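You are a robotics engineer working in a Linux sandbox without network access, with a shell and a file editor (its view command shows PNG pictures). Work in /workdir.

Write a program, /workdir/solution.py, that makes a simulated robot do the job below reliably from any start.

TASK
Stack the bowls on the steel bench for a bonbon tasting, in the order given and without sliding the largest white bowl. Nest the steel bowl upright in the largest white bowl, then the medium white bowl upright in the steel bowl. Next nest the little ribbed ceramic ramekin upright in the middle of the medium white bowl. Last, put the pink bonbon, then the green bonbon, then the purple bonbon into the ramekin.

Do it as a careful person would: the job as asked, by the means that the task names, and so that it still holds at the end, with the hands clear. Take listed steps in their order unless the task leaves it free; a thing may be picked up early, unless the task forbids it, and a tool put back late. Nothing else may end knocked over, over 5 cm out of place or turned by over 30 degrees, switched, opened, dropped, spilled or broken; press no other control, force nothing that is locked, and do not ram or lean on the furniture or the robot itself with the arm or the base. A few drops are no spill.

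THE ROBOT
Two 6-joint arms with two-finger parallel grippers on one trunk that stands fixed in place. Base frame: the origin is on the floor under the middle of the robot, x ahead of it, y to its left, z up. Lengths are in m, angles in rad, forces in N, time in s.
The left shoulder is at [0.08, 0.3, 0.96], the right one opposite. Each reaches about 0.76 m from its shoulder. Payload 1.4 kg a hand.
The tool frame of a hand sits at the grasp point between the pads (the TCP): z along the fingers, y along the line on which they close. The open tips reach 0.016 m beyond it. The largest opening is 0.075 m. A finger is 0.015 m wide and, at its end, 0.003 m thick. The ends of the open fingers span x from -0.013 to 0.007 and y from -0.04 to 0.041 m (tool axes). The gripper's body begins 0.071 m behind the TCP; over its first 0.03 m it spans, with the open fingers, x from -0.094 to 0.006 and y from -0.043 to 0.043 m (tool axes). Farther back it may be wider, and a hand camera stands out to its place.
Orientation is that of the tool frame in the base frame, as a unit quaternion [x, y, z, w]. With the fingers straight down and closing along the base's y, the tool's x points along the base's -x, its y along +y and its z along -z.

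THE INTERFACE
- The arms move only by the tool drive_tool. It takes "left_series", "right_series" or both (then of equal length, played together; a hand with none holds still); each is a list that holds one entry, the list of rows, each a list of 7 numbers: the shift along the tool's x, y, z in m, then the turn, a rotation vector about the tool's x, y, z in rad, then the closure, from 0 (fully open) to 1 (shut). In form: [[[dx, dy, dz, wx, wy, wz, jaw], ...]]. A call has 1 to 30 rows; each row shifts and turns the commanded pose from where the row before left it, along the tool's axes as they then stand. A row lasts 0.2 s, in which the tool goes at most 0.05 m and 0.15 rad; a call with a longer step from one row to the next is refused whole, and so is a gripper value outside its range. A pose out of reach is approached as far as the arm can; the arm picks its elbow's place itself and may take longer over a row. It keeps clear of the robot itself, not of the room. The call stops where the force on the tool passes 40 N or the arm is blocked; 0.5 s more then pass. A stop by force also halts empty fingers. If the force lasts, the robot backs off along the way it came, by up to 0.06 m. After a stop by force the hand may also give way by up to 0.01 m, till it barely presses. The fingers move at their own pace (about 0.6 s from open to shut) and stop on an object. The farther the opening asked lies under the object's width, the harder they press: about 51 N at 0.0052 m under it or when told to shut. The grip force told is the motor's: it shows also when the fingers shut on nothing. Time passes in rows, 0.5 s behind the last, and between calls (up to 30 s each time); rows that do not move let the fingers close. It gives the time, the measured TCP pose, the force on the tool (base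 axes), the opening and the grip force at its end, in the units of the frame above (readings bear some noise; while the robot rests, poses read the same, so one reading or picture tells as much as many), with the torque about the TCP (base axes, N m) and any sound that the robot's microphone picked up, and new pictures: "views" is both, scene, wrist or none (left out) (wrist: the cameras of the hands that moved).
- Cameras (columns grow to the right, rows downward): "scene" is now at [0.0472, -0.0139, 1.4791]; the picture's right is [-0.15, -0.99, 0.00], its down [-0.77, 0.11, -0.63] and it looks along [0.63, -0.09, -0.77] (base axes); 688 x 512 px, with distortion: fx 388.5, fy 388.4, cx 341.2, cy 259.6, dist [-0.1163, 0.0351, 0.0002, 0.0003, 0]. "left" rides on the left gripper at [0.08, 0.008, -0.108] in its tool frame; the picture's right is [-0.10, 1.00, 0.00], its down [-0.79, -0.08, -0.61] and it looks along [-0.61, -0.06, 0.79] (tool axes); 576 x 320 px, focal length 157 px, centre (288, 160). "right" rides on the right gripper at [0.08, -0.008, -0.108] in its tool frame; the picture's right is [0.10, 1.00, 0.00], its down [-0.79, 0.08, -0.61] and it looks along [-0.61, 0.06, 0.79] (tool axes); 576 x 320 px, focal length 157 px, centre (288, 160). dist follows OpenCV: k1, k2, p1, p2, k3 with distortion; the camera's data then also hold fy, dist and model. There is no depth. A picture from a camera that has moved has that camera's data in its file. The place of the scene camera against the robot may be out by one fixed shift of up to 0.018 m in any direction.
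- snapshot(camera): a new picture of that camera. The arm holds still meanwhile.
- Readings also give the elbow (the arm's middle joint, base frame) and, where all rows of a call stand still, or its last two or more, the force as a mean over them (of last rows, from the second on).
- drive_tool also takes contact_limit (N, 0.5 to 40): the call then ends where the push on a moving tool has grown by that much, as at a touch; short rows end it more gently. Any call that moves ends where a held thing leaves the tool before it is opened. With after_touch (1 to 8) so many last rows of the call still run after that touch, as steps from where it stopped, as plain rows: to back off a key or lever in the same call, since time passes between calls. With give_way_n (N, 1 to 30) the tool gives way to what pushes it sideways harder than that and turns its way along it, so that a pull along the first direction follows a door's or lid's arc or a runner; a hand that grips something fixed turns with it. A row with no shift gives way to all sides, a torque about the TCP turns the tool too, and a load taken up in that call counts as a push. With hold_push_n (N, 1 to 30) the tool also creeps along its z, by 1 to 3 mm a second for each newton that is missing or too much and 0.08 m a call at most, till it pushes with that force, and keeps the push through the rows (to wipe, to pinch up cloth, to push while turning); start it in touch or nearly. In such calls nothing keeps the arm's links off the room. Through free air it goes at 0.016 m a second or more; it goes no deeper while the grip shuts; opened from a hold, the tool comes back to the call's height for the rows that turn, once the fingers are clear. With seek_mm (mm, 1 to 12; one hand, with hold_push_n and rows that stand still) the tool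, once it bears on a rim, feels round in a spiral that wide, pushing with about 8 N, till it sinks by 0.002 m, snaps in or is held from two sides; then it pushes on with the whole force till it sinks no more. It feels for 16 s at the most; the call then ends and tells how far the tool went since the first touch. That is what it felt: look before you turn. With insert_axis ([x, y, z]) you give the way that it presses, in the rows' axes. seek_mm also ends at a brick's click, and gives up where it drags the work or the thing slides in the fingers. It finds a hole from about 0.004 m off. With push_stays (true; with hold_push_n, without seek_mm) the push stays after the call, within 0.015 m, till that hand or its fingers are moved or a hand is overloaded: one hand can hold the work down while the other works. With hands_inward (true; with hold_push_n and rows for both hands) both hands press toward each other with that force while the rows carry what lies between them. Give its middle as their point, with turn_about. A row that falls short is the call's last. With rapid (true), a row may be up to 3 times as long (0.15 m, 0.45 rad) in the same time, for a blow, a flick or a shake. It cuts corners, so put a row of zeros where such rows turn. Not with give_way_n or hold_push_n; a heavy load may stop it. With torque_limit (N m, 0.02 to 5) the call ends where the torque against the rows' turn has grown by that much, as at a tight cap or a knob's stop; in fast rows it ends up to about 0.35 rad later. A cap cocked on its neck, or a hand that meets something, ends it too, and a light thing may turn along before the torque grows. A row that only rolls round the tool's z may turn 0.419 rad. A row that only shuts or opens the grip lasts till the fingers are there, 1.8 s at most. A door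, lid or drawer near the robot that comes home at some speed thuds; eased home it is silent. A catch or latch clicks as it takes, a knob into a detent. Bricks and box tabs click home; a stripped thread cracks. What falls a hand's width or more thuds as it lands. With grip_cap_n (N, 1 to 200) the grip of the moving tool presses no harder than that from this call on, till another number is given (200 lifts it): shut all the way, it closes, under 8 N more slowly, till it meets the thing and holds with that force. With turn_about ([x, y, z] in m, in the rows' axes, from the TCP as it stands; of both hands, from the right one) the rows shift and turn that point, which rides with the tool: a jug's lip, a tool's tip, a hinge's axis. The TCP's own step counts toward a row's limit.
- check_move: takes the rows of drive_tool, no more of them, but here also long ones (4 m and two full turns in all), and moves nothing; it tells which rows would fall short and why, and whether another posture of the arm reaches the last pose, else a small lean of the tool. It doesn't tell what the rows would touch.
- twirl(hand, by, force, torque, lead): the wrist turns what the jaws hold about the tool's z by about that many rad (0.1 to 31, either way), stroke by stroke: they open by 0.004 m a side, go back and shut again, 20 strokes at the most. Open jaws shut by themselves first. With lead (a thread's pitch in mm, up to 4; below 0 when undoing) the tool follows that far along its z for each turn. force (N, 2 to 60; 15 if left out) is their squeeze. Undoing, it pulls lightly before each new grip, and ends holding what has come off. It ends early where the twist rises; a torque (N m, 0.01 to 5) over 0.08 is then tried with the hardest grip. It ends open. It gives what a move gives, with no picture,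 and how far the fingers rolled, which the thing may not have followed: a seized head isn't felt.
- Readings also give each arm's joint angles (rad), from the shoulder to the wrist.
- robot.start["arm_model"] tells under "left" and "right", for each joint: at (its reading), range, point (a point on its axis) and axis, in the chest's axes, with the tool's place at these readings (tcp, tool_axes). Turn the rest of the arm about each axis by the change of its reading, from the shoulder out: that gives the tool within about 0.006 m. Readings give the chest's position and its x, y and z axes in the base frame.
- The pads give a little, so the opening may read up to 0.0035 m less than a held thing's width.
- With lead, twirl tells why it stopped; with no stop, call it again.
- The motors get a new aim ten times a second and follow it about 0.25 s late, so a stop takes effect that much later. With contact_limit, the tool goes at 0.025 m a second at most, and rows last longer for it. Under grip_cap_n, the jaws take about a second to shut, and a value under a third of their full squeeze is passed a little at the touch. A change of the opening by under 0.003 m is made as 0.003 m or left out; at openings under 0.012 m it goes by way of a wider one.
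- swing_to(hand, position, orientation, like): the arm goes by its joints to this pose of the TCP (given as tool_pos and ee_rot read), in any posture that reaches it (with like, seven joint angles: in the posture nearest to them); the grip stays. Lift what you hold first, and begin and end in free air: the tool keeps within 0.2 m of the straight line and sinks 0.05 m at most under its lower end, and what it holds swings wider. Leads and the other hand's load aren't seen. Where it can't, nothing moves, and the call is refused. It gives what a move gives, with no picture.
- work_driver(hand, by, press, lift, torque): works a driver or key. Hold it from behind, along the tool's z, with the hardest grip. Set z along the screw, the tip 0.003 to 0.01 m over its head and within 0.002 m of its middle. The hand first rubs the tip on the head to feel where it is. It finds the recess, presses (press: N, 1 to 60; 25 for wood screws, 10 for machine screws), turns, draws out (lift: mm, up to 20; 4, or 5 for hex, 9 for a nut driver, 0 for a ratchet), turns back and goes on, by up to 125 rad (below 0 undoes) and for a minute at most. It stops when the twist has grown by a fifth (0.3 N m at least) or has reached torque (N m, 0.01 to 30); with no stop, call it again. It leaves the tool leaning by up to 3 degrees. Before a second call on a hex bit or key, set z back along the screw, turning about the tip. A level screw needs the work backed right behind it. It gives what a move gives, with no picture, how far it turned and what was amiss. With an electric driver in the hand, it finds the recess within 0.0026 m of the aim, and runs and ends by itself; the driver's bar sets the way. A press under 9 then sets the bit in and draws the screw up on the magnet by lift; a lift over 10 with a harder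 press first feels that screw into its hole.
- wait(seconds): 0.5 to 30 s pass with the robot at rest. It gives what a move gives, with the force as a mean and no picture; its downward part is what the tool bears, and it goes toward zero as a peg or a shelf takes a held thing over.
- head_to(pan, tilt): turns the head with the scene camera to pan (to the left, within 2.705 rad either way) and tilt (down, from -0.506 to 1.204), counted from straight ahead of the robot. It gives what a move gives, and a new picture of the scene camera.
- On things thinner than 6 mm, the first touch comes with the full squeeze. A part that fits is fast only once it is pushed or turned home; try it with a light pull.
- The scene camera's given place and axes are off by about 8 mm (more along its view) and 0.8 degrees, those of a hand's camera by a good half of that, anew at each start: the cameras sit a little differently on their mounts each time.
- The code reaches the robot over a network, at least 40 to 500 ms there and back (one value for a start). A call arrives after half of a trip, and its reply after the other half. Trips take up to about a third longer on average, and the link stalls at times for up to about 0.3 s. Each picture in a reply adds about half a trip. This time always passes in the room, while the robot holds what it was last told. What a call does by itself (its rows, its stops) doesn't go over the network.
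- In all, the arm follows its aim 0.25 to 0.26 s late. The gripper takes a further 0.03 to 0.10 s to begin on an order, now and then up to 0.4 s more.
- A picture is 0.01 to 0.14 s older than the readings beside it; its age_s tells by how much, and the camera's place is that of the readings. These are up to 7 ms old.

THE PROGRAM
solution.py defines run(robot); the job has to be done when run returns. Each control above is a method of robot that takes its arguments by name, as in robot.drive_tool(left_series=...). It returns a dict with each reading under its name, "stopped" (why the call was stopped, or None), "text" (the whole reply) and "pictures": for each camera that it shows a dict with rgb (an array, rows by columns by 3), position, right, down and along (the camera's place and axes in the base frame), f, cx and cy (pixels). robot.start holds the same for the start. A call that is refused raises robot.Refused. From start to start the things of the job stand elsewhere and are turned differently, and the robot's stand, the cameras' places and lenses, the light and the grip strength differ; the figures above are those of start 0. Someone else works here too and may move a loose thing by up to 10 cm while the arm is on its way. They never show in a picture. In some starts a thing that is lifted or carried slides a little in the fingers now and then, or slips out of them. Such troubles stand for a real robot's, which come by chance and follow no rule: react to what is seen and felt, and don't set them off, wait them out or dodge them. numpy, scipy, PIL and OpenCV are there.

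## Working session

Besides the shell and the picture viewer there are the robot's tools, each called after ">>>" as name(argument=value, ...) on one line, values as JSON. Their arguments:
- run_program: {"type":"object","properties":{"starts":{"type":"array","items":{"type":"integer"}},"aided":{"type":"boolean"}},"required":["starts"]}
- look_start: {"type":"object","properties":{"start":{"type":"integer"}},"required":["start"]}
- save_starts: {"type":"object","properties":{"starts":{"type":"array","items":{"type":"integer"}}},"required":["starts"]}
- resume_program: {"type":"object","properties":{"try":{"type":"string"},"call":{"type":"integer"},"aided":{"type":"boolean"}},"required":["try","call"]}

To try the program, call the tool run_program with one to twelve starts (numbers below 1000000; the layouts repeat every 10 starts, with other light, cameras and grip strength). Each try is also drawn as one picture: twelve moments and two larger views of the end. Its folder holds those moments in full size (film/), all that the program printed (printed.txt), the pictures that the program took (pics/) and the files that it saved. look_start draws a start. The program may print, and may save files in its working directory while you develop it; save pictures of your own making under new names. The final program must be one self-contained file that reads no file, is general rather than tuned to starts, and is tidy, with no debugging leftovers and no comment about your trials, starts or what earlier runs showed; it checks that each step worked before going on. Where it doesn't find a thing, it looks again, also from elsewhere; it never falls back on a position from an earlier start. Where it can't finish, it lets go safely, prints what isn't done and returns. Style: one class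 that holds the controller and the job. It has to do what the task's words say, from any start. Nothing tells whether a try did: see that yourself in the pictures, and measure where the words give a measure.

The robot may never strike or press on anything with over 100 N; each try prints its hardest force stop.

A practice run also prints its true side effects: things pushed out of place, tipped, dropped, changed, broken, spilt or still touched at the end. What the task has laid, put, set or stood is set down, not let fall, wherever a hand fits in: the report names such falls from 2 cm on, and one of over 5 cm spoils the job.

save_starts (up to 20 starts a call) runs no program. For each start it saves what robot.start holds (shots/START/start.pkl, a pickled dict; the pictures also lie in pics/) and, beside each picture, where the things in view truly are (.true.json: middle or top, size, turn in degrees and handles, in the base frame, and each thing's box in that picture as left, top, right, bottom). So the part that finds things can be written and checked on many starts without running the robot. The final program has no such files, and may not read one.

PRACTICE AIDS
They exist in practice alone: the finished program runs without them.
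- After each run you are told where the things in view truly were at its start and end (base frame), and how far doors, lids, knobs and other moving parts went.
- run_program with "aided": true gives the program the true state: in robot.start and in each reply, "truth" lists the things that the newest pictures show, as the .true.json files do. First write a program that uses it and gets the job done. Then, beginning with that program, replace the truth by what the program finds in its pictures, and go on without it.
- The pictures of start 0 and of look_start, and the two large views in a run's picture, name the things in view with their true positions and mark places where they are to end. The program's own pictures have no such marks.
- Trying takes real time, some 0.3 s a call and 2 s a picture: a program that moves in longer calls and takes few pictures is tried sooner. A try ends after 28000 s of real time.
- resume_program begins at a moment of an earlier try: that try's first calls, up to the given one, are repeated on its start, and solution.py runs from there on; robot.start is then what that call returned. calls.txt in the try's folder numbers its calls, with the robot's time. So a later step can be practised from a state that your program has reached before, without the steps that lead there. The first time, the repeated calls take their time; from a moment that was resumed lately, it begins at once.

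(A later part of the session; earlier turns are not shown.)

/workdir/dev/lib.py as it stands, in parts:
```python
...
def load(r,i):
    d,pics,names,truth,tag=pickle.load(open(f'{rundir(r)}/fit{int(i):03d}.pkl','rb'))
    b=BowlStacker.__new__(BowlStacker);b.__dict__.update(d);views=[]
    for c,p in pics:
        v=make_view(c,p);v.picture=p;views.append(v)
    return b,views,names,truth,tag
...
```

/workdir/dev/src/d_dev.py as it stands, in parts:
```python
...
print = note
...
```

```bash
cd /workdir/dev; cat src/c_act.py
```

```text
    def snapshot(self, camera):
        picture = self.robot.snapshot(camera=camera)['pictures'][camera]
        if camera in SIDE:
            return make_view(camera + ' camera', picture)
        self.frames[camera].before = camera_pose(picture)
        return make_view(camera, picture)

    def turn_head(self, pan):
        """Turns the head; most of the scene camera's error goes along with it."""
        if pan != self.head:
            self.head = pan
            self.robot.head_to(pan=pan, tilt=0.75)
            self.read(self.robot.wait(seconds=0.5))
            self.doubt('scene', 0.002, 0.002)

    def scan(self, pan):
        self.turn_head(pan)
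        view = self.snapshot('scene')
        self.find_missing([view], self.find_on_bench)
        self.find_strays(view)
        self.turn_head(0)

    def peer(self, hand, pose, find):
        """Searches from this pose of a hand, if the hands are empty."""
        if not any(map(self.held, SIDE)):
            self.travel(hand, pose)
            self.find_missing([self.snapshot('scene'), self.snapshot(hand)], find)
            self.park(hand)

    def survey(self):
        """Looks for all that is not known: straight ahead, down into the bowls with a hand rolled so that its camera
        sees steeply, with the head turned, and with each hand's camera along the bench."""
        self.scan(0)
        if self.missing(self.handled) and LARGE in self.frames:
            above = self.place_of(LARGE) + 0.19 * Z
            hand = min(SIDE, key=lambda hand: span(hand, above))
            pose = pointing(above - 0.02 * outward(hand, above), heading(hand, above), 0.6)
            self.peer(hand, pose @ rigid(SIDE[hand] * np.pi / 2 * Z), self.find_in_bowls)
        for pan in 0.4, -0.4:
            if self.missing():
                self.scan(pan)
        for hand, side in SIDE.items():
            if self.missing():
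                self.peer(hand, pointing([0.52, 0.3 * side, 1.1], -0.5 * side, 0.7), self.find_on_bench)
        for name in self.missing(self.laid) if RAMEKIN in self.frames else ():
            print(f'The {name} is not seen; it was let go in the {RAMEKIN} and shows nowhere else.')
            self.nest(name, RAMEKIN, -0.022 * X, 0.004)

    def look(self, hand, needed):
        """Updates all from the scene camera and this hand's camera, and checks that the needed thing is in its place.
        Another thing that is not seen on the bench is sought there, and else taken to be hidden."""
        views = [self.snapshot('scene'), self.snapshot(hand)]
        verdicts = self.update(views, [hand] * (not self.arms[hand].calibrated))
        if needed and (verdicts[needed].gone or not verdicts[needed].cameras and not any(map(self.held, SIDE))):
            self.forget(needed)
            raise RuntimeError(f'The {needed} is not seen where it was expected.')
        for name in self.contents(None):
            if verdicts[name].gone:
                frame, before = self.frames.pop(name), (self.state.copy(), self.covariance.copy())
                self.find_on_bench(views[:1], name)
                if name not in self.frames:
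                    self.frames[name], (self.state, self.covariance) = frame, before
        return verdicts

    # Moving.

    def joints_for(self, hand, poses):
        """The joint readings at which the hand truly has these poses."""
        error = self.state[self.slot[hand]]
        return arm_joints(hand, poses @ inverse(rigid(error[:3], error[3:]))) - self.state[self.slot[hand + ' joints']]

    def slack(self, hand, poses):
        """How far the joints stay from the ends of their ranges."""
        q = self.joints_for(hand, poses)
        return np.minimum(q - LIMITS[:, 0], LIMITS[:, 1] - q).min(-1)

    def in_hand(self, hand):
        """The pose of what a hand holds, in the hand's axes."""
        return inverse(self.pose(hand)) @ self.pose(self.held(hand))

    def leaned(self, hand, pose):
        """The pose, with the hand leaned out no more than it takes to reach it; what it holds keeps its place."""
        held = self.held(hand)
        pivot = pose @ self.in_hand(hand) @ rigid(shift=SHAPES[held].height / 2 * Z) if held else pose
        turns = along(np.cross(outward(hand, pose[:3, 3]), Z), np.radians(np.arange(0, 45, 0.5)))
        options = turned(pose, turns, pivot[:3, 3])
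        return options[np.argmax(np.minimum(self.slack(hand, options), 0))]

    def swing(self, hand, q):
        """Sends the arm to these joint angles outright, after which its commanded pose is known."""
        pose = self.arms[hand].command = arm_frames(hand, q)[-1]
        self.read(self.robot.swing_to(hand=hand, position=pose[:3, 3].tolist(), like=np.insert(q, 2, 0).tolist(),
                                      orientation=Rotation.from_matrix(pose[:3, :3]).as_quat().tolist()))

    def send(self, hand, poses, **options):
        """Leads the commanded pose through these poses, one row each."""
        arm, rows = self.arms[hand], []
        for pose in poses:
            for part in between(arm.command, pose, 0.045):
                turn, shift = difference(arm.command, part)
                rows.append([*shift.tolist(), *turn.tolist(), arm.closure])
                arm.command = part
        for first in range(0, len(rows), 30):
            reply = self.robot.drive_tool(views='none', **{hand + '_series': [rows[first:first + 30]]}, **options)
            self.read(reply)
            trouble = reply['stopped'] or next((key for key in reply if 'out of reach' in key), None)
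            if trouble:
                self.swing(hand, np.clip(arm.q + arm.bias, *LIMITS.T))
                raise RuntimeError(f'The {hand} arm stopped: {trouble}')

    def drive(self, hand, goals, pace):
        """Moves through these joint readings. The command leads each moving joint by its dead band, and every joint
        by its bias, which is learnt from where the joints come to rest."""
        arm = self.arms[hand]
        start, sense, commands = arm.q, np.zeros(6), []
        for goal in goals:
            turn, shift = difference(arm_frames(hand, start)[-1], arm_frames(hand, goal)[-1])
            length = max(np.linalg.norm(shift), np.linalg.norm(turn) / 4, np.abs(goal - start).max() / 6)
            sense = np.where(np.abs(goal - start) > 0.0015, np.sign(goal - start), sense)
            commands += list(np.linspace(start, goal, int(length / pace) + 2)[1:] + arm.bias + DEAD_BAND * sense)
            start = goal
        arm.parked = False
        self.send(hand, arm_frames(hand, np.array(commands + commands[-1:]))[-1])
        arm.bias = arm.bias + 0.5 * (goals[-1] - arm.q)

    def follow(self, hand, poses, pace, corrections):
        """Takes the hand through these true poses, then corrects what is left of the error. The shoulder has the
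        widest dead band, so the elbow and the wrist make up for its small errors."""
        arm = self.arms[hand]
        goals = [np.clip(self.joints_for(hand, self.leaned(hand, pose)), *LIMITS.T) for pose in poses]
        self.drive(hand, goals, pace)
        for _ in range(corrections):
            turn, shift = difference(*arm_frames(hand, np.array([arm.q, goals[-1]]))[-1])
            if np.linalg.norm(shift) < 0.0015 and np.linalg.norm(turn) < 0.018:
                break
            self.drive(hand, [goals[-1] + np.clip((arm.q - goals[-1])[1], -0.005, 0.005) * STRETCH], pace)

    def move(self, hand, pose, corrections, pace=0.01):
        self.follow(hand, between(self.pose(hand), pose), pace, corrections)

    def travel(self, hand, goal, come_down=True):
        """Goes up, across and down to the goal, clear of all that is or may be on the bench. An empty hand stays
        high; a load is carried low and rises only where something is in its way."""
        start, body, held = self.pose(hand), hand_points(hand, self.arms[hand].opening), self.held(hand)
        relief = np.maximum(self.relief(0.012), BENCH + max([0] + [SHAPES[name].height for name in self.missing()]))
        path = np.array([start, *between(start, goal, 0.02)])
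        if held:
            body = np.vstack([body, apply(self.in_hand(hand), skin(SHAPES[held]))])
        else:
            path[:, 2, 3] = path[:, 2, 3].max()
        apart = np.linalg.norm(path[:, None, :2, 3] - path[:, :2, 3], axis=-1)
        for _ in range(3):
            rise = clearing_rise(np.array([self.leaned(hand, pose) for pose in path]), body, relief) + 0.013
            path[:, 2, 3] += np.maximum((rise - (CLIMB if held else 0) * apart).max(1), 0)
        down = between(path[-1], goal) if come_down else []
        self.follow(hand, [*between(start, path[0]), *path[1:], *down], 0.025, 0)

    def set_jaws(self, hand, opening, **options):
        arm = self.arms[hand]
        arm.closure = float(np.clip(1 - opening / WIDEST, 0, 1))
        self.send(hand, [arm.command], **options)

    def ease(self, hand, bias):
        """Lets the arm rest where it is, without pressing."""
        arm = self.arms[hand]
        arm.bias = bias
        self.send(hand, [arm_frames(hand, arm.q + bias)[-1]] * 2)

    def touch_down(self, hand, pose):
        """Lowers the fingertips on to the bench at this pose and leaves them pressing lightly, straight down."""
        arm = self.arms[hand]
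        self.move(hand, raised(pose, 0.006), 2)
        bias = arm.bias
        self.move(hand, raised(pose, -0.005), 0)
        self.ease(hand, bias - self.sag(hand, CORNER, 1.3))
        arm.bias = bias

    def let_go(self, hand, opening):
        """Opens the fingers. With half the bias for the load, the joints' friction holds the hand still both before
        and after."""
        self.ease(hand, self.arms[hand].bias / 2)
        self.set_jaws(hand, opening)
        self.arms[hand].bias = np.zeros(6)

    def park(self, hand):
        if not self.arms[hand].parked:
            self.travel(hand, parking_pose(hand))
            self.arms[hand].parked = True

    def clear_view(self):
        """Brings both hands from in front of the bench to the sides."""
        up = [[0, 0, -0.04, 0, 0, 0, 0]] * 2
        self.read(self.robot.drive_tool(left_series=[up], right_series=[up], views='none'))
        for hand, arm in self.arms.items():
            self.swing(hand, arm_joints(hand, parking_pose(hand)))
            arm.parked = True

    def calibrate(self, hand):
        """Finds where a hand and its camera truly are by a look at the bowls and at its own fingers."""
        self.park(OTHER[hand])
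        self.set_jaws(hand, WIDEST)
        for distance, height in (0.2, 0.18), (0.26, 0.16), (0.15, 0.21):
            foot = self.place_of(LARGE)
            self.travel(hand, pointing(foot - distance * outward(hand, foot) + height * Z, heading(hand, foot), 0.6))
            if hand + ' camera' in self.look(hand, LARGE)[LARGE].cameras:
                self.arms[hand].calibrated = True
                return
        raise RuntimeError(f"The {hand} hand's camera does not find the {LARGE}.")

    # Planning.

    def relief(self, margin):
        """A height map of the bench in cells of a mm, with all things that are in no hand widened by the margin."""
        heights = np.zeros(MAP_SIZE, np.float32)
        things = [(SHAPES[name], self.pose(name)) for name in self.known() if not self.carried(name)]
        for thing, pose in things + [(SHAPES[PINK], rigid(shift=place)) for place in self.strays]:
            top = top_heights(thing, margin)
            dx, dy = np.mgrid[-len(top):len(top) + 1, -len(top):len(top) + 1]
            own = top[np.minimum(np.rint(np.hypot(dx, dy)).astype(int), len(top) - 1)]
            own += pose[2, 3] - BENCH + (pose[2, 0] * dx + pose[2, 1] * dy) * MM
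            row, column = cell(apply(pose, Z[None] * thing.height)[0])
            cells = np.clip(row + dx, 0, MAP_SIZE[0] - 1), np.clip(column + dy, 0, MAP_SIZE[1] - 1)
            heights[cells] = np.maximum(heights[cells], own)
        return heights + BENCH

    def strain(self, hand, poses):
        """A cost for poses near the arm's limits or with the wrist in the scene camera's way."""
        slack = self.slack(hand, poses)
        eye, tips, wrist = self.place_of('scene'), poses[..., :3, 3], apply(poses, -TCP[None])[..., 0, :]
        aside = np.linalg.norm(np.cross(wrist - eye, unit(tips - eye)), axis=-1)
        return np.where(slack > 0, 0.15 / (np.abs(slack) + 0.1), np.inf) + np.maximum(1 - aside / 0.12, 0)

    def rate_takes(self, hand, pose, grips, gape):
        """For each grip its best heading on the thing at this pose: the costs and the grips so turned."""
        options = rigid(along(Z, circle(72))) @ grips[:, None]
        poses = pose @ options
        cost = self.strain(hand, poses)
        able, body = np.isfinite(cost), hand_points(hand, gape)
        tight, loose = (np.maximum(clearing_rise(poses[able], body, self.relief(margin)), 0) for margin in MARGINS)
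        cost[able] += np.where(tight > 0.004, np.inf, tight / MM) + np.minimum(loose / 0.01, 3)
        best = np.arange(len(grips)), cost.argmin(1)
        return cost[best], options[best]

    def slots(self, name, target):
        """Offsets from the seat at which a thing may be set down, with their costs. A bowl may go a little aside to
        leave the outer finger more room. The bonbons lie side by side, the first two at the ramekin's far side."""
        if not isinstance(target, str):
            return ZERO[None], np.zeros(1)
        if name in BOWLS:
            return np.vstack([ZERO, ring(SHAPES[name].play, 0, circle(8))]), np.r_[0, [0.5] * 8]
        seat, offsets = self.seat(target), np.mgrid[-7:8, -7:8, :1].reshape(3, -1).T * 0.003
        offsets = offsets[np.linalg.norm(offsets, axis=1) < 0.023]
        cost = np.zeros(len(offsets))
        for other in set(self.contents(target)) - {name}:
            cost += np.maximum(0.034 - np.linalg.norm((seat + offsets - self.place_of(other))[:, :2], axis=1), 0) / 0.0015
        if name != BONBONS[-1]:
            away = outward(min(SIDE, key=lambda hand: span(hand, seat)), seat)
            cost += np.hypot(offsets @ away - 0.015, np.abs(offsets @ np.cross(Z, away)) - 0.017) / 0.002
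        best = np.argsort(cost)[:30]
        return offsets[best], cost[best] - cost.min()

    def rate_lays(self, hand, name, target, grips):
        """For each grip the best way to set the thing down: the costs and its poses at release, seen from the seat."""
        thing, seat = SHAPES[name], self.seat(target)
        offsets, offset_cost = self.slots(name, target)
        tilts = np.radians([-16, -8, 0, 3, 6, 10, 16, 24] if name in BOWLS else [-10, 0, 7, 14, 21, 28, 35, 42])
        drop = thing.foot * np.abs(np.sin(tilts))
        releases = rigid(along(np.cross(outward(hand, seat), Z), tilts), offsets[:, None] + along(Z, drop))
        releases = releases[:, :, None] @ rigid(along(Z, circle(60)))
        base_cost = offset_cost[:, None, None] + np.abs(tilts[:, None]) * (12 if name in BOWLS else 4)
        base_cost, drop = (np.broadcast_to(part, releases.shape[:3]).ravel() for part in (base_cost, drop[:, None]))
        releases = releases.reshape(-1, 4, 4)
        tight, loose = (self.relief(margin) for margin in MARGINS)
        costs, best = np.full(len(grips), np.inf), np.zeros_like(grips)
        for i, grip in enumerate(grips):
            body = hand_points(hand, thing.pinch + RELEASE)
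            if name in BONBONS:
                body = np.vstack([body, apply(inverse(grip), skin(thing) * [0.8, 0.8, 1])])
            poses = rigid(shift=seat) @ releases @ grip
            able = np.flatnonzero(self.slack(hand, poses) > 0)
            if len(able):
                rise = np.maximum(clearing_rise(poses[able], body, tight), 0)
                poses = raised(poses[able], rise)
                fall = rise + drop[able]
                cost = base_cost[able] + (fall / 0.008) ** 2 + (np.maximum(fall - 0.018, 0) / 0.005) ** 2
                cost += self.strain(hand, poses)
                cost += np.clip(clearing_rise(poses, body, loose) / 0.008, 0, 2)
                cost[fall > (0.02 if name in BOWLS and isinstance(target, str) else 0.04)] = np.inf
                choice = cost.argmin()
                costs[i], best[i] = cost[choice], raised(releases[able[choice]], rise[choice])
        return costs, best

    def free_spot(self, name, hands):
        """A free place on the bench, among the places where things have stood, that these hands reach best."""
        grid = np.stack(np.meshgrid(np.arange(0.4, 0.8, 0.01), np.arange(-0.6, 0.6, 0.01), [BENCH]), -1).reshape(-1, 3)
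        bench = cv2.convexHull(np.array(self.footprints, np.float32)[:, :2].copy())
        room = np.array([cv2.pointPolygonTest(bench, tuple(point[:2]), True) for point in grid]) - SHAPES[name].foot
        gap = self.gap_around(grid, name)
        for place in self.strays:
            gap = np.minimum(gap, np.linalg.norm(grid - place, axis=1) - SHAPES[name].radius - 0.015)
        cost = np.maximum(np.max([span(hand, grid) for hand in hands], axis=0), 0.56)
        cost += 2 * np.maximum(0.045 - gap, 0) + np.maximum(0.03 - room, 0) / 2
        cost += 100 * (np.maximum(0.012 - gap, 0) + np.maximum(0.005 - room, 0))
        return grid[cost.argmin()]

    def plan(self, name):
        """The hand, the grip, the opening and the goal for the next move of a thing. Where the hand that can take it
        reaches the target badly, the goal is a spot on the bench from which the other hand takes it on."""
        thing, target, spot = SHAPES[name], STEPS[name], self.free_spot(name, SIDE)
        grips, lean = grips_on(thing)
        direct = {hand: lean + self.rate_lays(hand, name, target, grips)[0] for hand in SIDE}
        ways = [(direct[hand], hand, target) for hand in SIDE]
        for hand in SIDE if name not in self.passed_on and self.gap_around(spot, name) > 0.01 else ():
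            onward = self.rate_takes(OTHER[hand], rigid(shift=spot), grips, thing.gapes[0])[0] + direct[OTHER[hand]]
            ways.append((lean + self.rate_lays(hand, name, spot, grips)[0] + onward.min() + DETOUR, hand, spot))
        plans = []
        for extra, gape in zip((0, 3), thing.gapes):
            takes = {hand: self.rate_takes(hand, self.pose(name), grips, gape) for hand in SIDE}
            for cost, hand, goal in ways:
                cost = cost + takes[hand][0] + extra
                plans.append((cost.min(), hand, takes[hand][1][cost.argmin()], gape, goal))
        cost, *best = min(plans, key=lambda plan: plan[0])
        if not np.isfinite(cost):
            self.forget(name)
            raise RuntimeError(f'No grip reaches the {name}.')
        return best

    # The job.

    def holds(self, hand):
        """Whether the fingers press on something other than each other."""
        return self.arms[hand].squeeze > 0.8 and self.arms[hand].opening > 0.0011

    def check_grip(self, hand):
        if not self.holds(hand):
            raise RuntimeError(f'The {hand} hand does not hold the {self.held(hand)}.')

    def sag(self, hand, point, weight):
        """The bias of the joints that bears this weight at a point in the hand's axes."""
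        slope = derivative(lambda q: apply(arm_frames(hand, q)[-1], point[None])[..., 0, 2], self.arms[hand].q)[1]
        return SOFTNESS * slope * weight

    def close_in(self, hand, name, grip):
        """Brings the open fingers around a thing, looking again on the way."""
        self.travel(hand, backed_off(self.pose(name) @ grip, 0.07))
        self.look(hand, name)
        self.move(hand, backed_off(self.pose(name) @ grip, 0.03), 1, 0.015)
        self.look(hand, name)
        for _ in range(3):
            if name in BOWLS:
                self.move(hand, self.pose(name) @ grip, 3)
            else:
                self.touch_down(hand, self.pose(name) @ grip)
            self.look(hand, name)
            miss = self.place_of(hand) - (self.pose(name) @ grip)[:3, 3]
            if np.linalg.norm(miss * [1, 1, 1 if name in BOWLS else 0.4]) < 0.0025:
                break
        if np.linalg.norm(miss) > 0.008:
            raise RuntimeError(f'The {hand} hand does not get down to the {name}.')

    def pinch(self, hand, narrowest):
        """Closes on a bonbon anew and a mm farther each time, until the fingers feel it: they move in steps of 3 mm,
        and a step that goes deep would crack it. Where they drag on the bench, the arm eases off."""
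        arm = self.arms[hand]
        for opening in np.arange(0.031, narrowest, -MM):
            self.set_jaws(hand, opening, grip_cap_n=2)
            if arm.opening > opening + 0.002:
                self.ease(hand, arm.bias)
            if arm.squeeze > 2.2 and arm.opening < opening + 0.002:
                return True
            self.set_jaws(hand, opening + 0.005)
        return False

    def clamp(self, hand, width):
        """Shuts on a bowl's wall."""
        self.set_jaws(hand, 0)
        return self.holds(hand) and self.arms[hand].opening < width + 0.004

    def take(self, hand, name, grip, gape):
        """Picks a thing up, and checks that it has come along. After each miss a bonbon is aimed at differently, and
        a narrower grip will do, for it may lie on its side."""
        arm, thing, misses = self.arms[hand], SHAPES[name], self.misses[name]
        if name in BONBONS:
            grip = rigid(shift=AIMS[misses % len(AIMS)] * unit(grip[:3, 2] * [1, 1, 0])) @ grip
        self.set_jaws(hand, gape, grip_cap_n=200)
        self.close_in(hand, name, grip)
        self.misses[name] += 1
        narrowest = max(thing.narrowest - 0.002 * max(misses - 1, 0), 0.0145)
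        if not (self.clamp(hand, thing.pinch) if name in BOWLS else self.pinch(hand, narrowest)):
            self.let_go(hand, gape)
            self.doubt(name, 0, np.array([0.005, 0.005, 0]))
            raise RuntimeError(f'The {hand} hand has no good grip on the {name}.')
        self.handled.add(name)
        self.laid.discard(name)
        aside = difference(self.pose(name) @ grip, self.pose(hand))[1] * Y
        self.attach(name, hand, np.eye(4), rigid(shift=aside) @ inverse(self.pose(hand)) @ self.pose(name))
        self.doubt(name, 0.05 * (name in BOWLS), 0.003)
        arm.bias = arm.bias + self.sag(hand, self.in_hand(hand)[:3, 3], thing.weight)
        self.move(hand, raised(self.pose(hand), 0.025 if name in BOWLS else 0.018), 1)
        self.check_grip(hand)
        self.look(hand, None)
        self.misses[name] = misses

    def release_pose(self, hand, target):
        """The pose, seen from the seat, at which to let go of the thing as it is held; None if there is none."""
        cost, releases = self.rate_lays(hand, self.held(hand), target, inverse(self.in_hand(hand))[None])
        return releases[0] if np.isfinite(cost[0]) else None

    def lay(self, hand, target):
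        """Sets the thing in the hand down in a bowl or on the bench, draws back, and checks that it is there."""
        arm, name = self.arms[hand], self.held(hand)

        def goal(height):
            self.check_grip(hand)
            if release is None:
                raise RuntimeError(f'The {name} cannot be set down there as it is held.')
            return raised(rigid(shift=self.seat(target)) @ release @ inverse(self.in_hand(hand)), height)

        release = self.release_pose(hand, target)
        self.travel(hand, goal(0), come_down=False)
        for most in 1, 0.04, 0.014:
            height = min(most, self.pose(hand)[2, 3] - goal(0)[2, 3])
            if most < 1:
                self.move(hand, goal(height), 2)
            self.look(hand, target if isinstance(target, str) else None)
            if most > 0.02:
                release = self.release_pose(hand, target)
                self.move(hand, goal(height), 1)
        self.move(hand, goal(0.0015), 2, 0.005)
        self.check_grip(hand)
        self.let_go(hand, max(SHAPES[name].pinch, arm.opening) + RELEASE)
        if isinstance(target, str):
            self.nest(name, target, self.place_of(name) - self.place_of(target), 0.004)
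            self.laid |= {name} & set(BONBONS)
        else:
            self.stand(name, self.place_of(name), 0.005)
        self.move(hand, backed_off(self.pose(hand), 0.06 if name in BOWLS else 0.09), 0)
        self.look(hand, name)

    def is_done(self, name):
        """Whether a thing is in its bowl and, if it is a bowl that is still empty, upright and in the middle."""
        if name not in self.contents(STEPS[name]):
            return False
        offset = np.linalg.norm((self.place_of(name) - self.place_of(STEPS[name]))[:2])
        return name in BONBONS or bool(self.contents(name)) or offset < 0.013 and self.pose(name)[2, 2] > np.cos(0.16)

    def steps_left(self):
        return [name for name in STEPS if not self.is_done(name)]

    def put_down(self, hand):
        self.lay(hand, self.free_spot(self.held(hand), [hand]))

    def advance(self, name):
        """Moves a thing once: into its bowl, or to where the other hand can go on with it. A thing that is still in
        a hand goes on to its bowl if it can, and else back on the bench."""
        target = STEPS[name]
        for hand in filter(self.held, SIDE):
            direct = self.held(hand) == name and target in self.frames and self.release_pose(hand, target) is not None
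            return self.lay(hand, target) if direct else self.put_down(hand)
        if self.missing([name, target]):
            raise RuntimeError(f"Not found: {', '.join(self.missing([name, target]))}.")
        hand, grip, gape, goal = self.plan(name)
        while not self.arms[hand].calibrated:
            self.calibrate(hand)
            hand, grip, gape, goal = self.plan(name)
        self.park(OTHER[hand])
        self.take(hand, name, grip, gape)
        self.lay(hand, goal)
        if goal is not target:
            self.passed_on.add(name)

    def withdraw(self):
        """Opens, draws back and parks each hand that does not hold a thing; what a hand has lost is forgotten."""
        for hand, arm in self.arms.items():
            if self.held(hand) and not self.holds(hand):
                self.forget(self.held(hand))
            if not arm.parked and not self.held(hand):
                self.let_go(hand, arm.opening + RELEASE)
                self.move(hand, backed_off(self.pose(hand), 0.04), 0)
                self.park(hand)

    def attempt(self, action):
        """Runs an action and tells whether it went through."""
        try:
            action()
        except (RuntimeError, self.robot.Refused) as setback:
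            print(setback)
            return False
        return True

    def go_on(self):
        """Looks the bench over with the hands clear, then works through the steps that are left."""
        self.withdraw()
        self.survey()
        self.checked = not self.steps_left()
        while self.steps_left() and self.tries[self.steps_left()[0]] < TRIES:
            name = self.steps_left()[0]
            self.tries[name] += 3 if self.missing([name, STEPS[name]]) else 1
            self.advance(name)

    def let_all_go(self):
        self.withdraw()
        for hand in filter(self.held, SIDE):
            self.put_down(hand)
        self.withdraw()

    def work(self):
        self.attempt(self.clear_view)
        for _ in range(30):
            if self.attempt(self.go_on) and (self.checked or self.steps_left()):
                break
        for _ in range(4):
            if self.attempt(self.let_all_go):
                break
        for name in self.steps_left():
            print(f'Not done: the {name} is not in the {STEPS[name]}.')


def run(robot):
    BowlStacker(robot).work()
```

```bash
cd /workdir/dev; cat src/d_dev.py; cat src/x_exp3.py; cat summ.py; cat ed.py
```

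```text
# ---- development logging ----
import pickle, time, traceback
np.set_printoptions(precision=1, suppress=True, linewidth=220, floatmode='fixed')
_make_view = make_view
_print = print
def note(*a):
    with open('dev.txt', 'a') as f: _print(*a, file=f)
print = note
def make_view(camera, picture):
    v = _make_view(camera, picture); v.picture = picture; return v
def tname(o):
    n = o['name']
    if n == 'mixing bowl': return LARGE if max(o['size']) > .19 else STEEL
    if o['centre'][0] > .78 and 'bonbon' in n: return None
    return {'weighing bowl': MEDIUM, 'ramekin': RAMEKIN, 'heart bonbon': PINK, 'pointed bonbon': GREEN, 'domed bonbon': PURPLE}.get(n)
class Proxy:
    def __init__(s, robot):
        s.r = robot; s.start = robot.start; s.Refused = robot.Refused; s.log = []; s.truth = {}; s.last = robot.start
    def __getattr__(s, name):
        def call(**kw):
            r = getattr(s.r, name)(**kw)
            s.log.append((name, kw, {k: v for k, v in r.items() if k != 'pictures'}))
            if 'time' in r and 'left_tool_pos' in r: s.last = r
            if r.get('truth'): s.truth.update({tname(o): o for o in r['truth']})
            if r.get('stopped') or any('sound' in k or 'heard' in k for k in r): print('   !!', len(s.log), name, r.get('stopped'), {k: v for k, v in r.items() if 'sound' in k or 'heard' in k})
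            return r
        return call
class Dev(BowlStacker):
    nfit = 0; tag = ''; quiet = False
    def pinch(s, hand, narrowest):
        s.quiet = True
        try: r = super().pinch(hand, narrowest)
        finally: s.quiet = False
        s.say(f'    PINCHED {r} {s.arms[hand].opening * 1e3:.1f} F {s.arms[hand].squeeze}'); return r
    def say(s, *a): note(f'[{len(s.robot.log):3d} {s.robot.last["time"]:5.0f}s]', *a)
    def marks(s, pairs, state):
        r = super().marks(pairs, state); s.sups = getattr(s, 'sups', []) + [{(m.name, m.view.camera): m.support for m in r}]; return r
    def peer(s, hand, pose, find):
        s.say('PEER', find.__name__[5:], hand); return super().peer(hand, pose, find)
    def go_on(s):
        s.say('GO ON'); return super().go_on()
    def update(s, views, hands=()):
        d = {k: v for k, v in s.__dict__.items() if k != 'robot'}; names = s.known() + list(hands)
        pickle.dump((d, [(v.camera, v.picture) for v in views], names, s.robot.truth, s.tag), open(f'fit{s.nfit:03d}.pkl', 'wb'))
        s.sups = []; r = super().update(views, hands)
        out = ''
        for n in names:
            a = [next((f'{u[n, v.camera] * 100:.0f}' + ('' if u is s.sups[-1] else 'x') for u in s.sups[::-1] if (n, v.camera) in u), '-') for v in views]
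            if set(a) != {'-'}: out += f' {n[:3]} ' + '/'.join(a) + (' GONE' if n in r and r[n].gone else '')
        T = s.robot.truth
        if LARGE in T and LARGE in s.frames:
            mid = lambda n: apply(s.pose(n), Z[None] * SHAPES[n].height / 2)[0]
            off = mid(LARGE) - T[LARGE]['centre']
            if s.tag in T and s.tag in s.frames:
                out += f' | {s.tag[:3]} err {(mid(s.tag) - T[s.tag]["centre"] - off) * 1e3} tilt {np.degrees(np.arccos(min(s.pose(s.tag)[2, 2], 1))):.0f}/{T[s.tag].get("tilt")} rel {(np.array(T[s.tag]["centre"]) - T[LARGE]["centre"]) * 1e3} lar {np.array(T[LARGE]["centre"][:2]) * 1e3}'
        s.say(f'  fit{s.nfit}' + out); s.nfit += 1
        return r
    def follow(s, hand, poses, pace, corrections):
        n = len(s.robot.log); super().follow(hand, poses, pace, corrections)
        want = s.leaned(hand, poses[-1]); got = s.pose(hand)
        s.say(f'    move {hand[0]} to {want[:3, 3] * 1e3} miss {(got[:3, 3] - want[:3, 3]) * 1e3} {np.degrees(np.linalg.norm(difference(want, got)[0])):.1f}deg lean {np.degrees(np.linalg.norm(difference(want, poses[-1])[0])):.0f} calls {len(s.robot.log) - n} bias {(s.arms[hand].bias * 1e3).round().astype(int)}')
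    def set_jaws(s, hand, opening, **o):
        p = s.place_of(hand); super().set_jaws(hand, opening, **o)
        if s.quiet and s.arms[hand].squeeze < 0.9: return
        s.say(f'    jaws {hand[0]} {opening * 1e3:.1f} -> {s.arms[hand].opening * 1e3:.1f} F {s.robot.last[hand + "_gripper_force"]} moved {(s.place_of(hand) - p) * 1e3}')
    def ease(s, hand, bias):
        p = s.place_of(hand); super().ease(hand, bias); s.say(f'    ease, moved {(s.place_of(hand) - p) * 1e3} bias {bias * 1e3}')
    def close_in(s, hand, name, grip):
        super().close_in(hand, name, grip); a = unit(grip[:3, 2] * [1, 1, 0]); m = s.place_of(hand) - (s.pose(name) @ grip)[:3, 3]
        s.say(f'    CLOSED IN along {m @ a * 1e3:.1f} side {m @ np.cross(Z, a) * 1e3:.1f} up {m[2] * 1e3:.1f}')
    def let_go(s, hand, opening):
        p = s.place_of(hand); super().let_go(hand, opening); s.say(f'    let go, moved {(s.place_of(hand) - p) * 1e3}')
    def take(s, hand, name, grip, gape):
        s.tag = name; s.say('TAKE', hand, name, 'pitch %.0f' % np.degrees(np.arccos(-grip[2, 2])), 'gape', gape); return super().take(hand, name, grip, gape)
    def lay(s, hand, target):
        s.tag = s.held(hand); s.say('LAY', hand, s.tag, target if isinstance(target, str) else target * 1e3); return super().lay(hand, target)
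    def rate_lays(s, hand, name, target, grips):
        r = super().rate_lays(hand, name, target, grips)
        if len(grips) == 1: s.say(f'  release cost {r[0][0]:.1f} at {r[1][0][:3, 3] * 1e3} tilt {np.degrees(np.arccos(min(r[1][0][2, 2], 1))):.0f}')
        return r
def run(robot):
    p = Proxy(robot); b = Dev(p); t0 = time.time()
    try: b.work()
    except Exception: print(traceback.format_exc()); _print(traceback.format_exc()[-400:])
    print('real', round(time.time() - t0), 'cpu', round(time.process_time()), 'robot', round(p.last['time']))
    pickle.dump(p.log, open('log.pkl', 'wb'))

class Exp(Dev):
    out = ''
    def update(s, views, hands=()): return BowlStacker.update(s, views, hands)
    def fit(s, views, names):
        r = super().fit(views, [n for n in names if n not in BOWLS[1:] or not s.only])
        for n in s.known(names): r.setdefault(n, SimpleNamespace(cameras=set(), missed=False, gone=False, support=0, weight=0))
        return r
    only = False
    def set_jaws(s, hand, opening, **o):
        arm = s.arms[hand]
        try: BowlStacker.set_jaws(s, hand, opening, **o)
        except RuntimeError: s.out += '!'
        if opening < .029: s.out += f' {opening * 1e3:.1f}:{arm.opening * 1e3:.1f}/{arm.squeeze:.1f}' + '*' * int(arm.opening < opening - .0008)
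    def pinch(s, hand, narrowest):
        arm, opening = s.arms[hand], 0.0284
        while opening > narrowest:
            s.set_jaws(hand, opening)
            if arm.squeeze > 2.2: return True
            opening -= np.clip((3.2 - arm.squeeze) / 2000, 0.0005, 0.0012)
            s.set_jaws(hand, 0.034)
    def series(s, hand, name, count, pitch):
        arm = s.arms[hand]; s.tag = name
        for p in np.radians(np.arange(pitch, 66, 3)):
            cos, sin = np.cos(p), np.sin(p); x, z = -sin * Z - cos * Y, -cos * Z + sin * Y
            g = from_axes(x, np.cross(z, x), z, 3 * MM * Z - SHAPES[name].aim * Y) @ rigid(shift=-CORNER)
            c, g = s.rate_takes(hand, s.pose(name), g[None], 0.046); g = g[0]
            if c[0] < 1.9 or np.isfinite(c[0]) and p > 0.8: break
        s.set_jaws(hand, 0.046)
        s.travel(hand, backed_off(s.pose(name) @ g, 0.05)); s.look(hand, name)
        s.move(hand, backed_off(s.pose(name) @ g, 0.03), 1, 0.015); s.look(hand, name)
        s.touch_down(hand, s.pose(name) @ g); s.look(hand, None)
        a = unit(g[:3, 2] * [1, 1, 0]); m = (s.place_of(hand) - (s.pose(name) @ g)[:3, 3]) * 1e3
        s.out = f'{m @ a:.1f} {m[2]:.1f} ['; t0 = s.robot.truth[name]
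        for k in range(count):
            if k: s.set_jaws(hand, 0.046 if k % 2 else 0.034); s.out += ' |'
            if not s.pinch(hand, 0.0235): break
        here = s.pose(hand); t3 = s.robot.truth[name]
        if arm.squeeze > 2:
            try:
                up = raised(here, 0.016); side = np.cross(Z, a)
                s.follow(hand, [up] + [rigid(shift=side * k) @ up for k in (.012, -.012, .012, -.012, 0)], 0.025, 0)
            except RuntimeError: s.out += ' STOP'
            t3 = s.robot.truth[name]; s.out += f' ] {arm.opening * 1e3:.1f}/{arm.squeeze:.1f}'
            s.attempt(lambda: s.move(hand, here, 0))
        mv = (np.array(t3['centre']) - t0['centre']) * 1e3
        note('SER', name[:3], f'{np.degrees(p):.0f}', s.out, f'mv {mv @ a:.0f} {mv[2]:.0f}')
        s.set_jaws(hand, 0.044); s.move(hand, backed_off(s.pose(hand), 0.05), 0, 0.02); s.doubt(name, 0, np.array([0.006, 0.006, 0]))
    def work(s):
        s.clear_view(); s.survey()
        for hand, name, n in ('right', PINK, 3), ('left', GREEN, 4), ('left', PURPLE, 4):
            for i in range(n):
                try:
                    if not s.arms[hand].calibrated: s.calibrate(hand)
                    s.only = True
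                    if name not in s.frames: s.withdraw(); s.survey()
                    if name not in s.frames or s.place_of(name)[0] < 0.505: continue
                    s.series(hand, name, 5, (26, 32)[i % 2] if name == PURPLE else (38, 44)[i % 2])
                except (RuntimeError, s.robot.Refused) as e:
                    note('ERR', e); s.attempt(lambda: s.set_jaws(hand, 0.044)); s.attempt(s.withdraw)
        s.withdraw()
Dev = Exp
import sys,re,glob
# summ.py RUN [starts]: the course of each try in short
for d in sorted(glob.glob(f'/workdir/runs/{int(sys.argv[1]):03d}_start*'),key=lambda d:int(d.split('start')[1])):
    s=d.split('start')[1]
    if sys.argv[2:] and s not in sys.argv[2:]: continue
    out=f'S{s}:';lar=None;last='';fit=0
    for l in open(d+'/dev.txt'):
        l=l.rstrip();m=re.search(r'fit(\d+)',l)
        if m: fit=int(m[1])
        m=re.search(r'lar \[ *(\S+) +(\S+?) *\]',l)
        if m:
            p=(float(m[1]),float(m[2]))
            if lar and abs(p[0]-lar[0])+abs(p[1]-lar[1])>2.5: out+=f' LAR{p[0]-lar[0]:+.0f}{p[1]-lar[1]:+.0f}@f{fit}';lar=p
            lar=lar or p
        if m:=re.search(r'TAKE (.)\S+ (...).* pitch (\d+) gape (\S+)',l): out+=f' | f{fit+1} {m[2]}.{m[1]}{m[3]}'+('n' if m[4] in('0.037','0.018') else '')
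        elif m:=re.search(r'(?:jaws .|PINCHED) (0.0|True|False)(?: ->)? (\S+) F (\S+)',l): out+=f' o{m[2]}'+(f'/{m[3]}' if m[1]!='0.0' else '')
        elif m:=re.search(r'LAY .* \[',l): out+=' >bench'
        elif m:=re.search(r'release cost \S+ at \[.* (\S+) *\] tilt (\d+)',l): last=f' h{float(m[1]):.0f}t{m[2]}'
        elif 'let go, moved' in l: out+=last;last=''
        elif 'PEER' in l: out+=' PEER'+l.split('PEER')[1][:9].replace(' ','')
        elif '!!' in l:
            if 'swing' not in l: out+=' !!'+l.split()[1]+(' SLIP' if 'left the tool' in l else ' '+l[-60:])
        elif not l.startswith('[') and 'left the tool' not in l: out+=' {'+l[:70].replace('Not seen where expected','unseen').replace(' bonbon','').replace('hand ','')+'}'
    print(out)
def sub(path, pairs):
    s=open(path).read()
    for a,b in pairs:
        assert s.count(a)==1,(path,a,s.count(a))
        s=s.replace(a,b)
    open(path,'w').write(s)
def cut(path,a,b,new):
    s=open(path).read();i=s.index(a);j=s.index(b,i) if b else len(s);open(path,'w').write(s[:i]+new+s[j:])
A,B,C,D=('/workdir/dev/src/'+n for n in('a_head.py','b_see.py','c_act.py','d_dev.py'))
```

```bash
cd /workdir/dev; cat > capscan.py <<'E'
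import pickle,glob,re
for d in sorted(glob.glob('/workdir/runs/*_start*')):
    try: log=pickle.load(open(d+'/log.pkl','rb'))
    except Exception as e: continue
    cap={'left':200,'right':200};prev={'left':0,'right':0};out=''
    for name,kw,r in log:
        if name!='drive_tool': continue
        for h in cap:
            if h+'_series' in kw:
                cap[h]=kw.get('grip_cap_n',cap[h]);c=kw[h+'_series'][0][-1][6]
                if c>0.8 and prev[h]<=0.8 and cap[h]<20: out+=f' c{cap[h]}:{r[h+"_opening"]*1e3:.1f}/{r[h+"_gripper_force"]}'
                prev[h]=c
    if out: print(d.split('/')[-1],out[:260])
E
python capscan.py; ls /workdir/runs | tr '\n' ' ' | cut -c1-1500; ls /workdir/runs/023_start3 | grep -v fit
```

```text
002_start0 003_start3 004_start3 006_start3 007_start0 007_start3 008_start3 009_start3 010_start0 010_start1 010_start2 010_start3 010_start4 010_start5 010_start6 010_start7 010_start8 010_start9 011_start10 011_start11 011_start12 011_start13 011_start14 011_start15 011_start16 011_start17 011_start18 011_start19 012_start1 012_start4 013_start0 013_start1 013_start2 013_start3 013_start4 013_start5 013_start6 013_start7 013_start8 013_start9 014_start10 014_start12 014_start13 014_start15 014_start16 014_start17 014_start18 014_start19 015_start20 015_start21 015_start22 015_start23 015_start26 015_start27 015_start29 016_start29 017_start21 017_start22 017_start23 017_start26 017_start27 017_start29 018_start23 019_start22 019_start23 019_start29 020_start21 020_start22 020_start23 020_start29 021_start22 021_start23 021_start29 022_start22 022_start23 022_start29 023_start0 023_start1 023_start2 023_start3 023_start4 023_start5 023_start6 023_start7 023_start8 023_start9 024_start22 024_start23 024_start29 025_start21 025_start22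 025_start23 025_start28 025_start29 
calls.txt
dev.txt
film
film.png
log.pkl
pics
printed.txt
solution.pyTraceback (most recent call last):
  File "/workdir/dev/capscan.py", line 6, in <module>
    for name,kw,r in log:
        ^^^^^^^^^
ValueError: too many values to unpack (expected 3)
```

```bash
cd /workdir/dev; sed -i 's/    for name,kw,r in log:/    for name,kw,r,*_ in log:/' capscan.py; python - <<'E'
import pickle
log=pickle.load(open('/workdir/runs/002_start0/log.pkl','rb'));print([type(x) for x in log[3]])
E
python capscan.py 2>&1 | tail -50
```

```text
007_start0  c4:25.7/2.5 c4:23.2/5.4 c4:0.9/0.0 c4:24.5/4.7
007_start3  c4:27.9/4.7 c4:22.2/5.4
010_start0  c4:42.2/3.2 c4:27.0/5.6 c4:23.6/5.0 c4:27.3/3.9 c4:24.2/4.2
010_start1  c4:26.7/6.1 c4:23.9/6.5 c4:26.0/3.4 c4:20.2/3.1 c4:23.9/3.8 c4:18.2/8.6 c4:17.3/4.1 c4:24.2/3.3 c4:22.3/6.3 c4:23.0/6.2 c4:23.9/3.0
010_start2  c4:26.7/3.8 c4:43.9/2.5 c4:21.8/5.2 c4:0.0/15.2 c4:40.7/4.0 c4:18.7/3.6 c4:0.0/23.0 c4:26.3/3.7
010_start3  c4:27.6/6.9 c4:26.4/4.9 c4:21.6/0.1 c4:24.3/2.7 c4:0.0/42.0 c4:14.7/3.0 c4:0.0/25.1
010_start4  c4:40.3/3.5 c4:40.7/3.0 c4:42.9/3.3 c4:41.4/3.2 c4:39.6/2.6 c4:33.7/3.3 c4:27.8/3.4 c4:25.2/6.9 c4:27.4/7.0
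010_start6  c4:27.2/5.7 c4:41.8/3.1 c4:20.0/2.7 c4:14.4/11.5 c4:18.2/1.8 c4:18.4/2.0 c4:18.0/2.2
010_start7  c4:36.7/2.4 c4:24.5/6.3 c4:26.2/4.3 c4:15.0/2.7 c4:0.3/0.2
010_start8  c4:35.6/5.6 c4:24.4/5.7
010_start9  c4:27.1/4.3 c4:22.1/6.0 c4:23.8/6.7 c4:11.1/12.4 c4:0.8/0.0
011_start10  c10:24.8/7.4
011_start11  c13:25.8/10.4
011_start12  c16:26.5/12.1
011_start13  c19:26.0/13.3
012_start1  c6:27.4/6.5
013_start0  c6:26.4/5.7
013_start2  c6:26.0/5.8
013_start3  c6:27.3/7.5
013_start4  c6:27.8/5.7
013_start5  c6:26.9/7.8
013_start6  c6:26.8/1.0 c6:26.8/6.0
013_start8  c6:25.0/0.7 c6:23.4/5.5
013_start9  c6:26.1/6.9
019_start23  c4:28.0/5.1 c2:28.0/5.6 c1:28.0/5.3 c4:28.0/6.6 c2:28.0/4.1 c1:28.0/5.4 c4:27.2/6.9 c2:27.2/5.7 c1:27.2/5.6 c4:26.4/14.0 c2:27.2/2.9 c1:27.2/6.4 c4:26.8/4.8 c2:26.8/5.1 c1:26.8/5.1 c4:27.2/3.2 c2:27.2/2.6 c1:27.6/1.4 c4:24.0/1.0 c2:24.0/6.7 c1:30.0/0.0 c4:25.
019_start29  c4:30.5/0.0 c2:29.0/0.5 c1:29.3/0.2 c4:28.5/13.2 c2:27.8/9.2 c1:27.8/7.4 c4:27.0/5.1 c2:27.0/5.5 c1:27.0/5.2 c4:22.7/10.8 c2:22.5/6.9 c1:23.5/1.7 c4:22.5/5.2 c2:22.5/5.4 c1:23.5/0.0 c4:22.2/6.3 c2:23.5/1.5 c1:22.2/18.2 c4:23.2/4.1 c2:24.0/0.5 c1:24.3/0.1 c4:2Traceback (most recent call last):
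  File "<stdin>", line 2, in <module>
FileNotFoundError: [Errno 2] No such file or directory: '/workdir/runs/002_start0/log.pkl'
```

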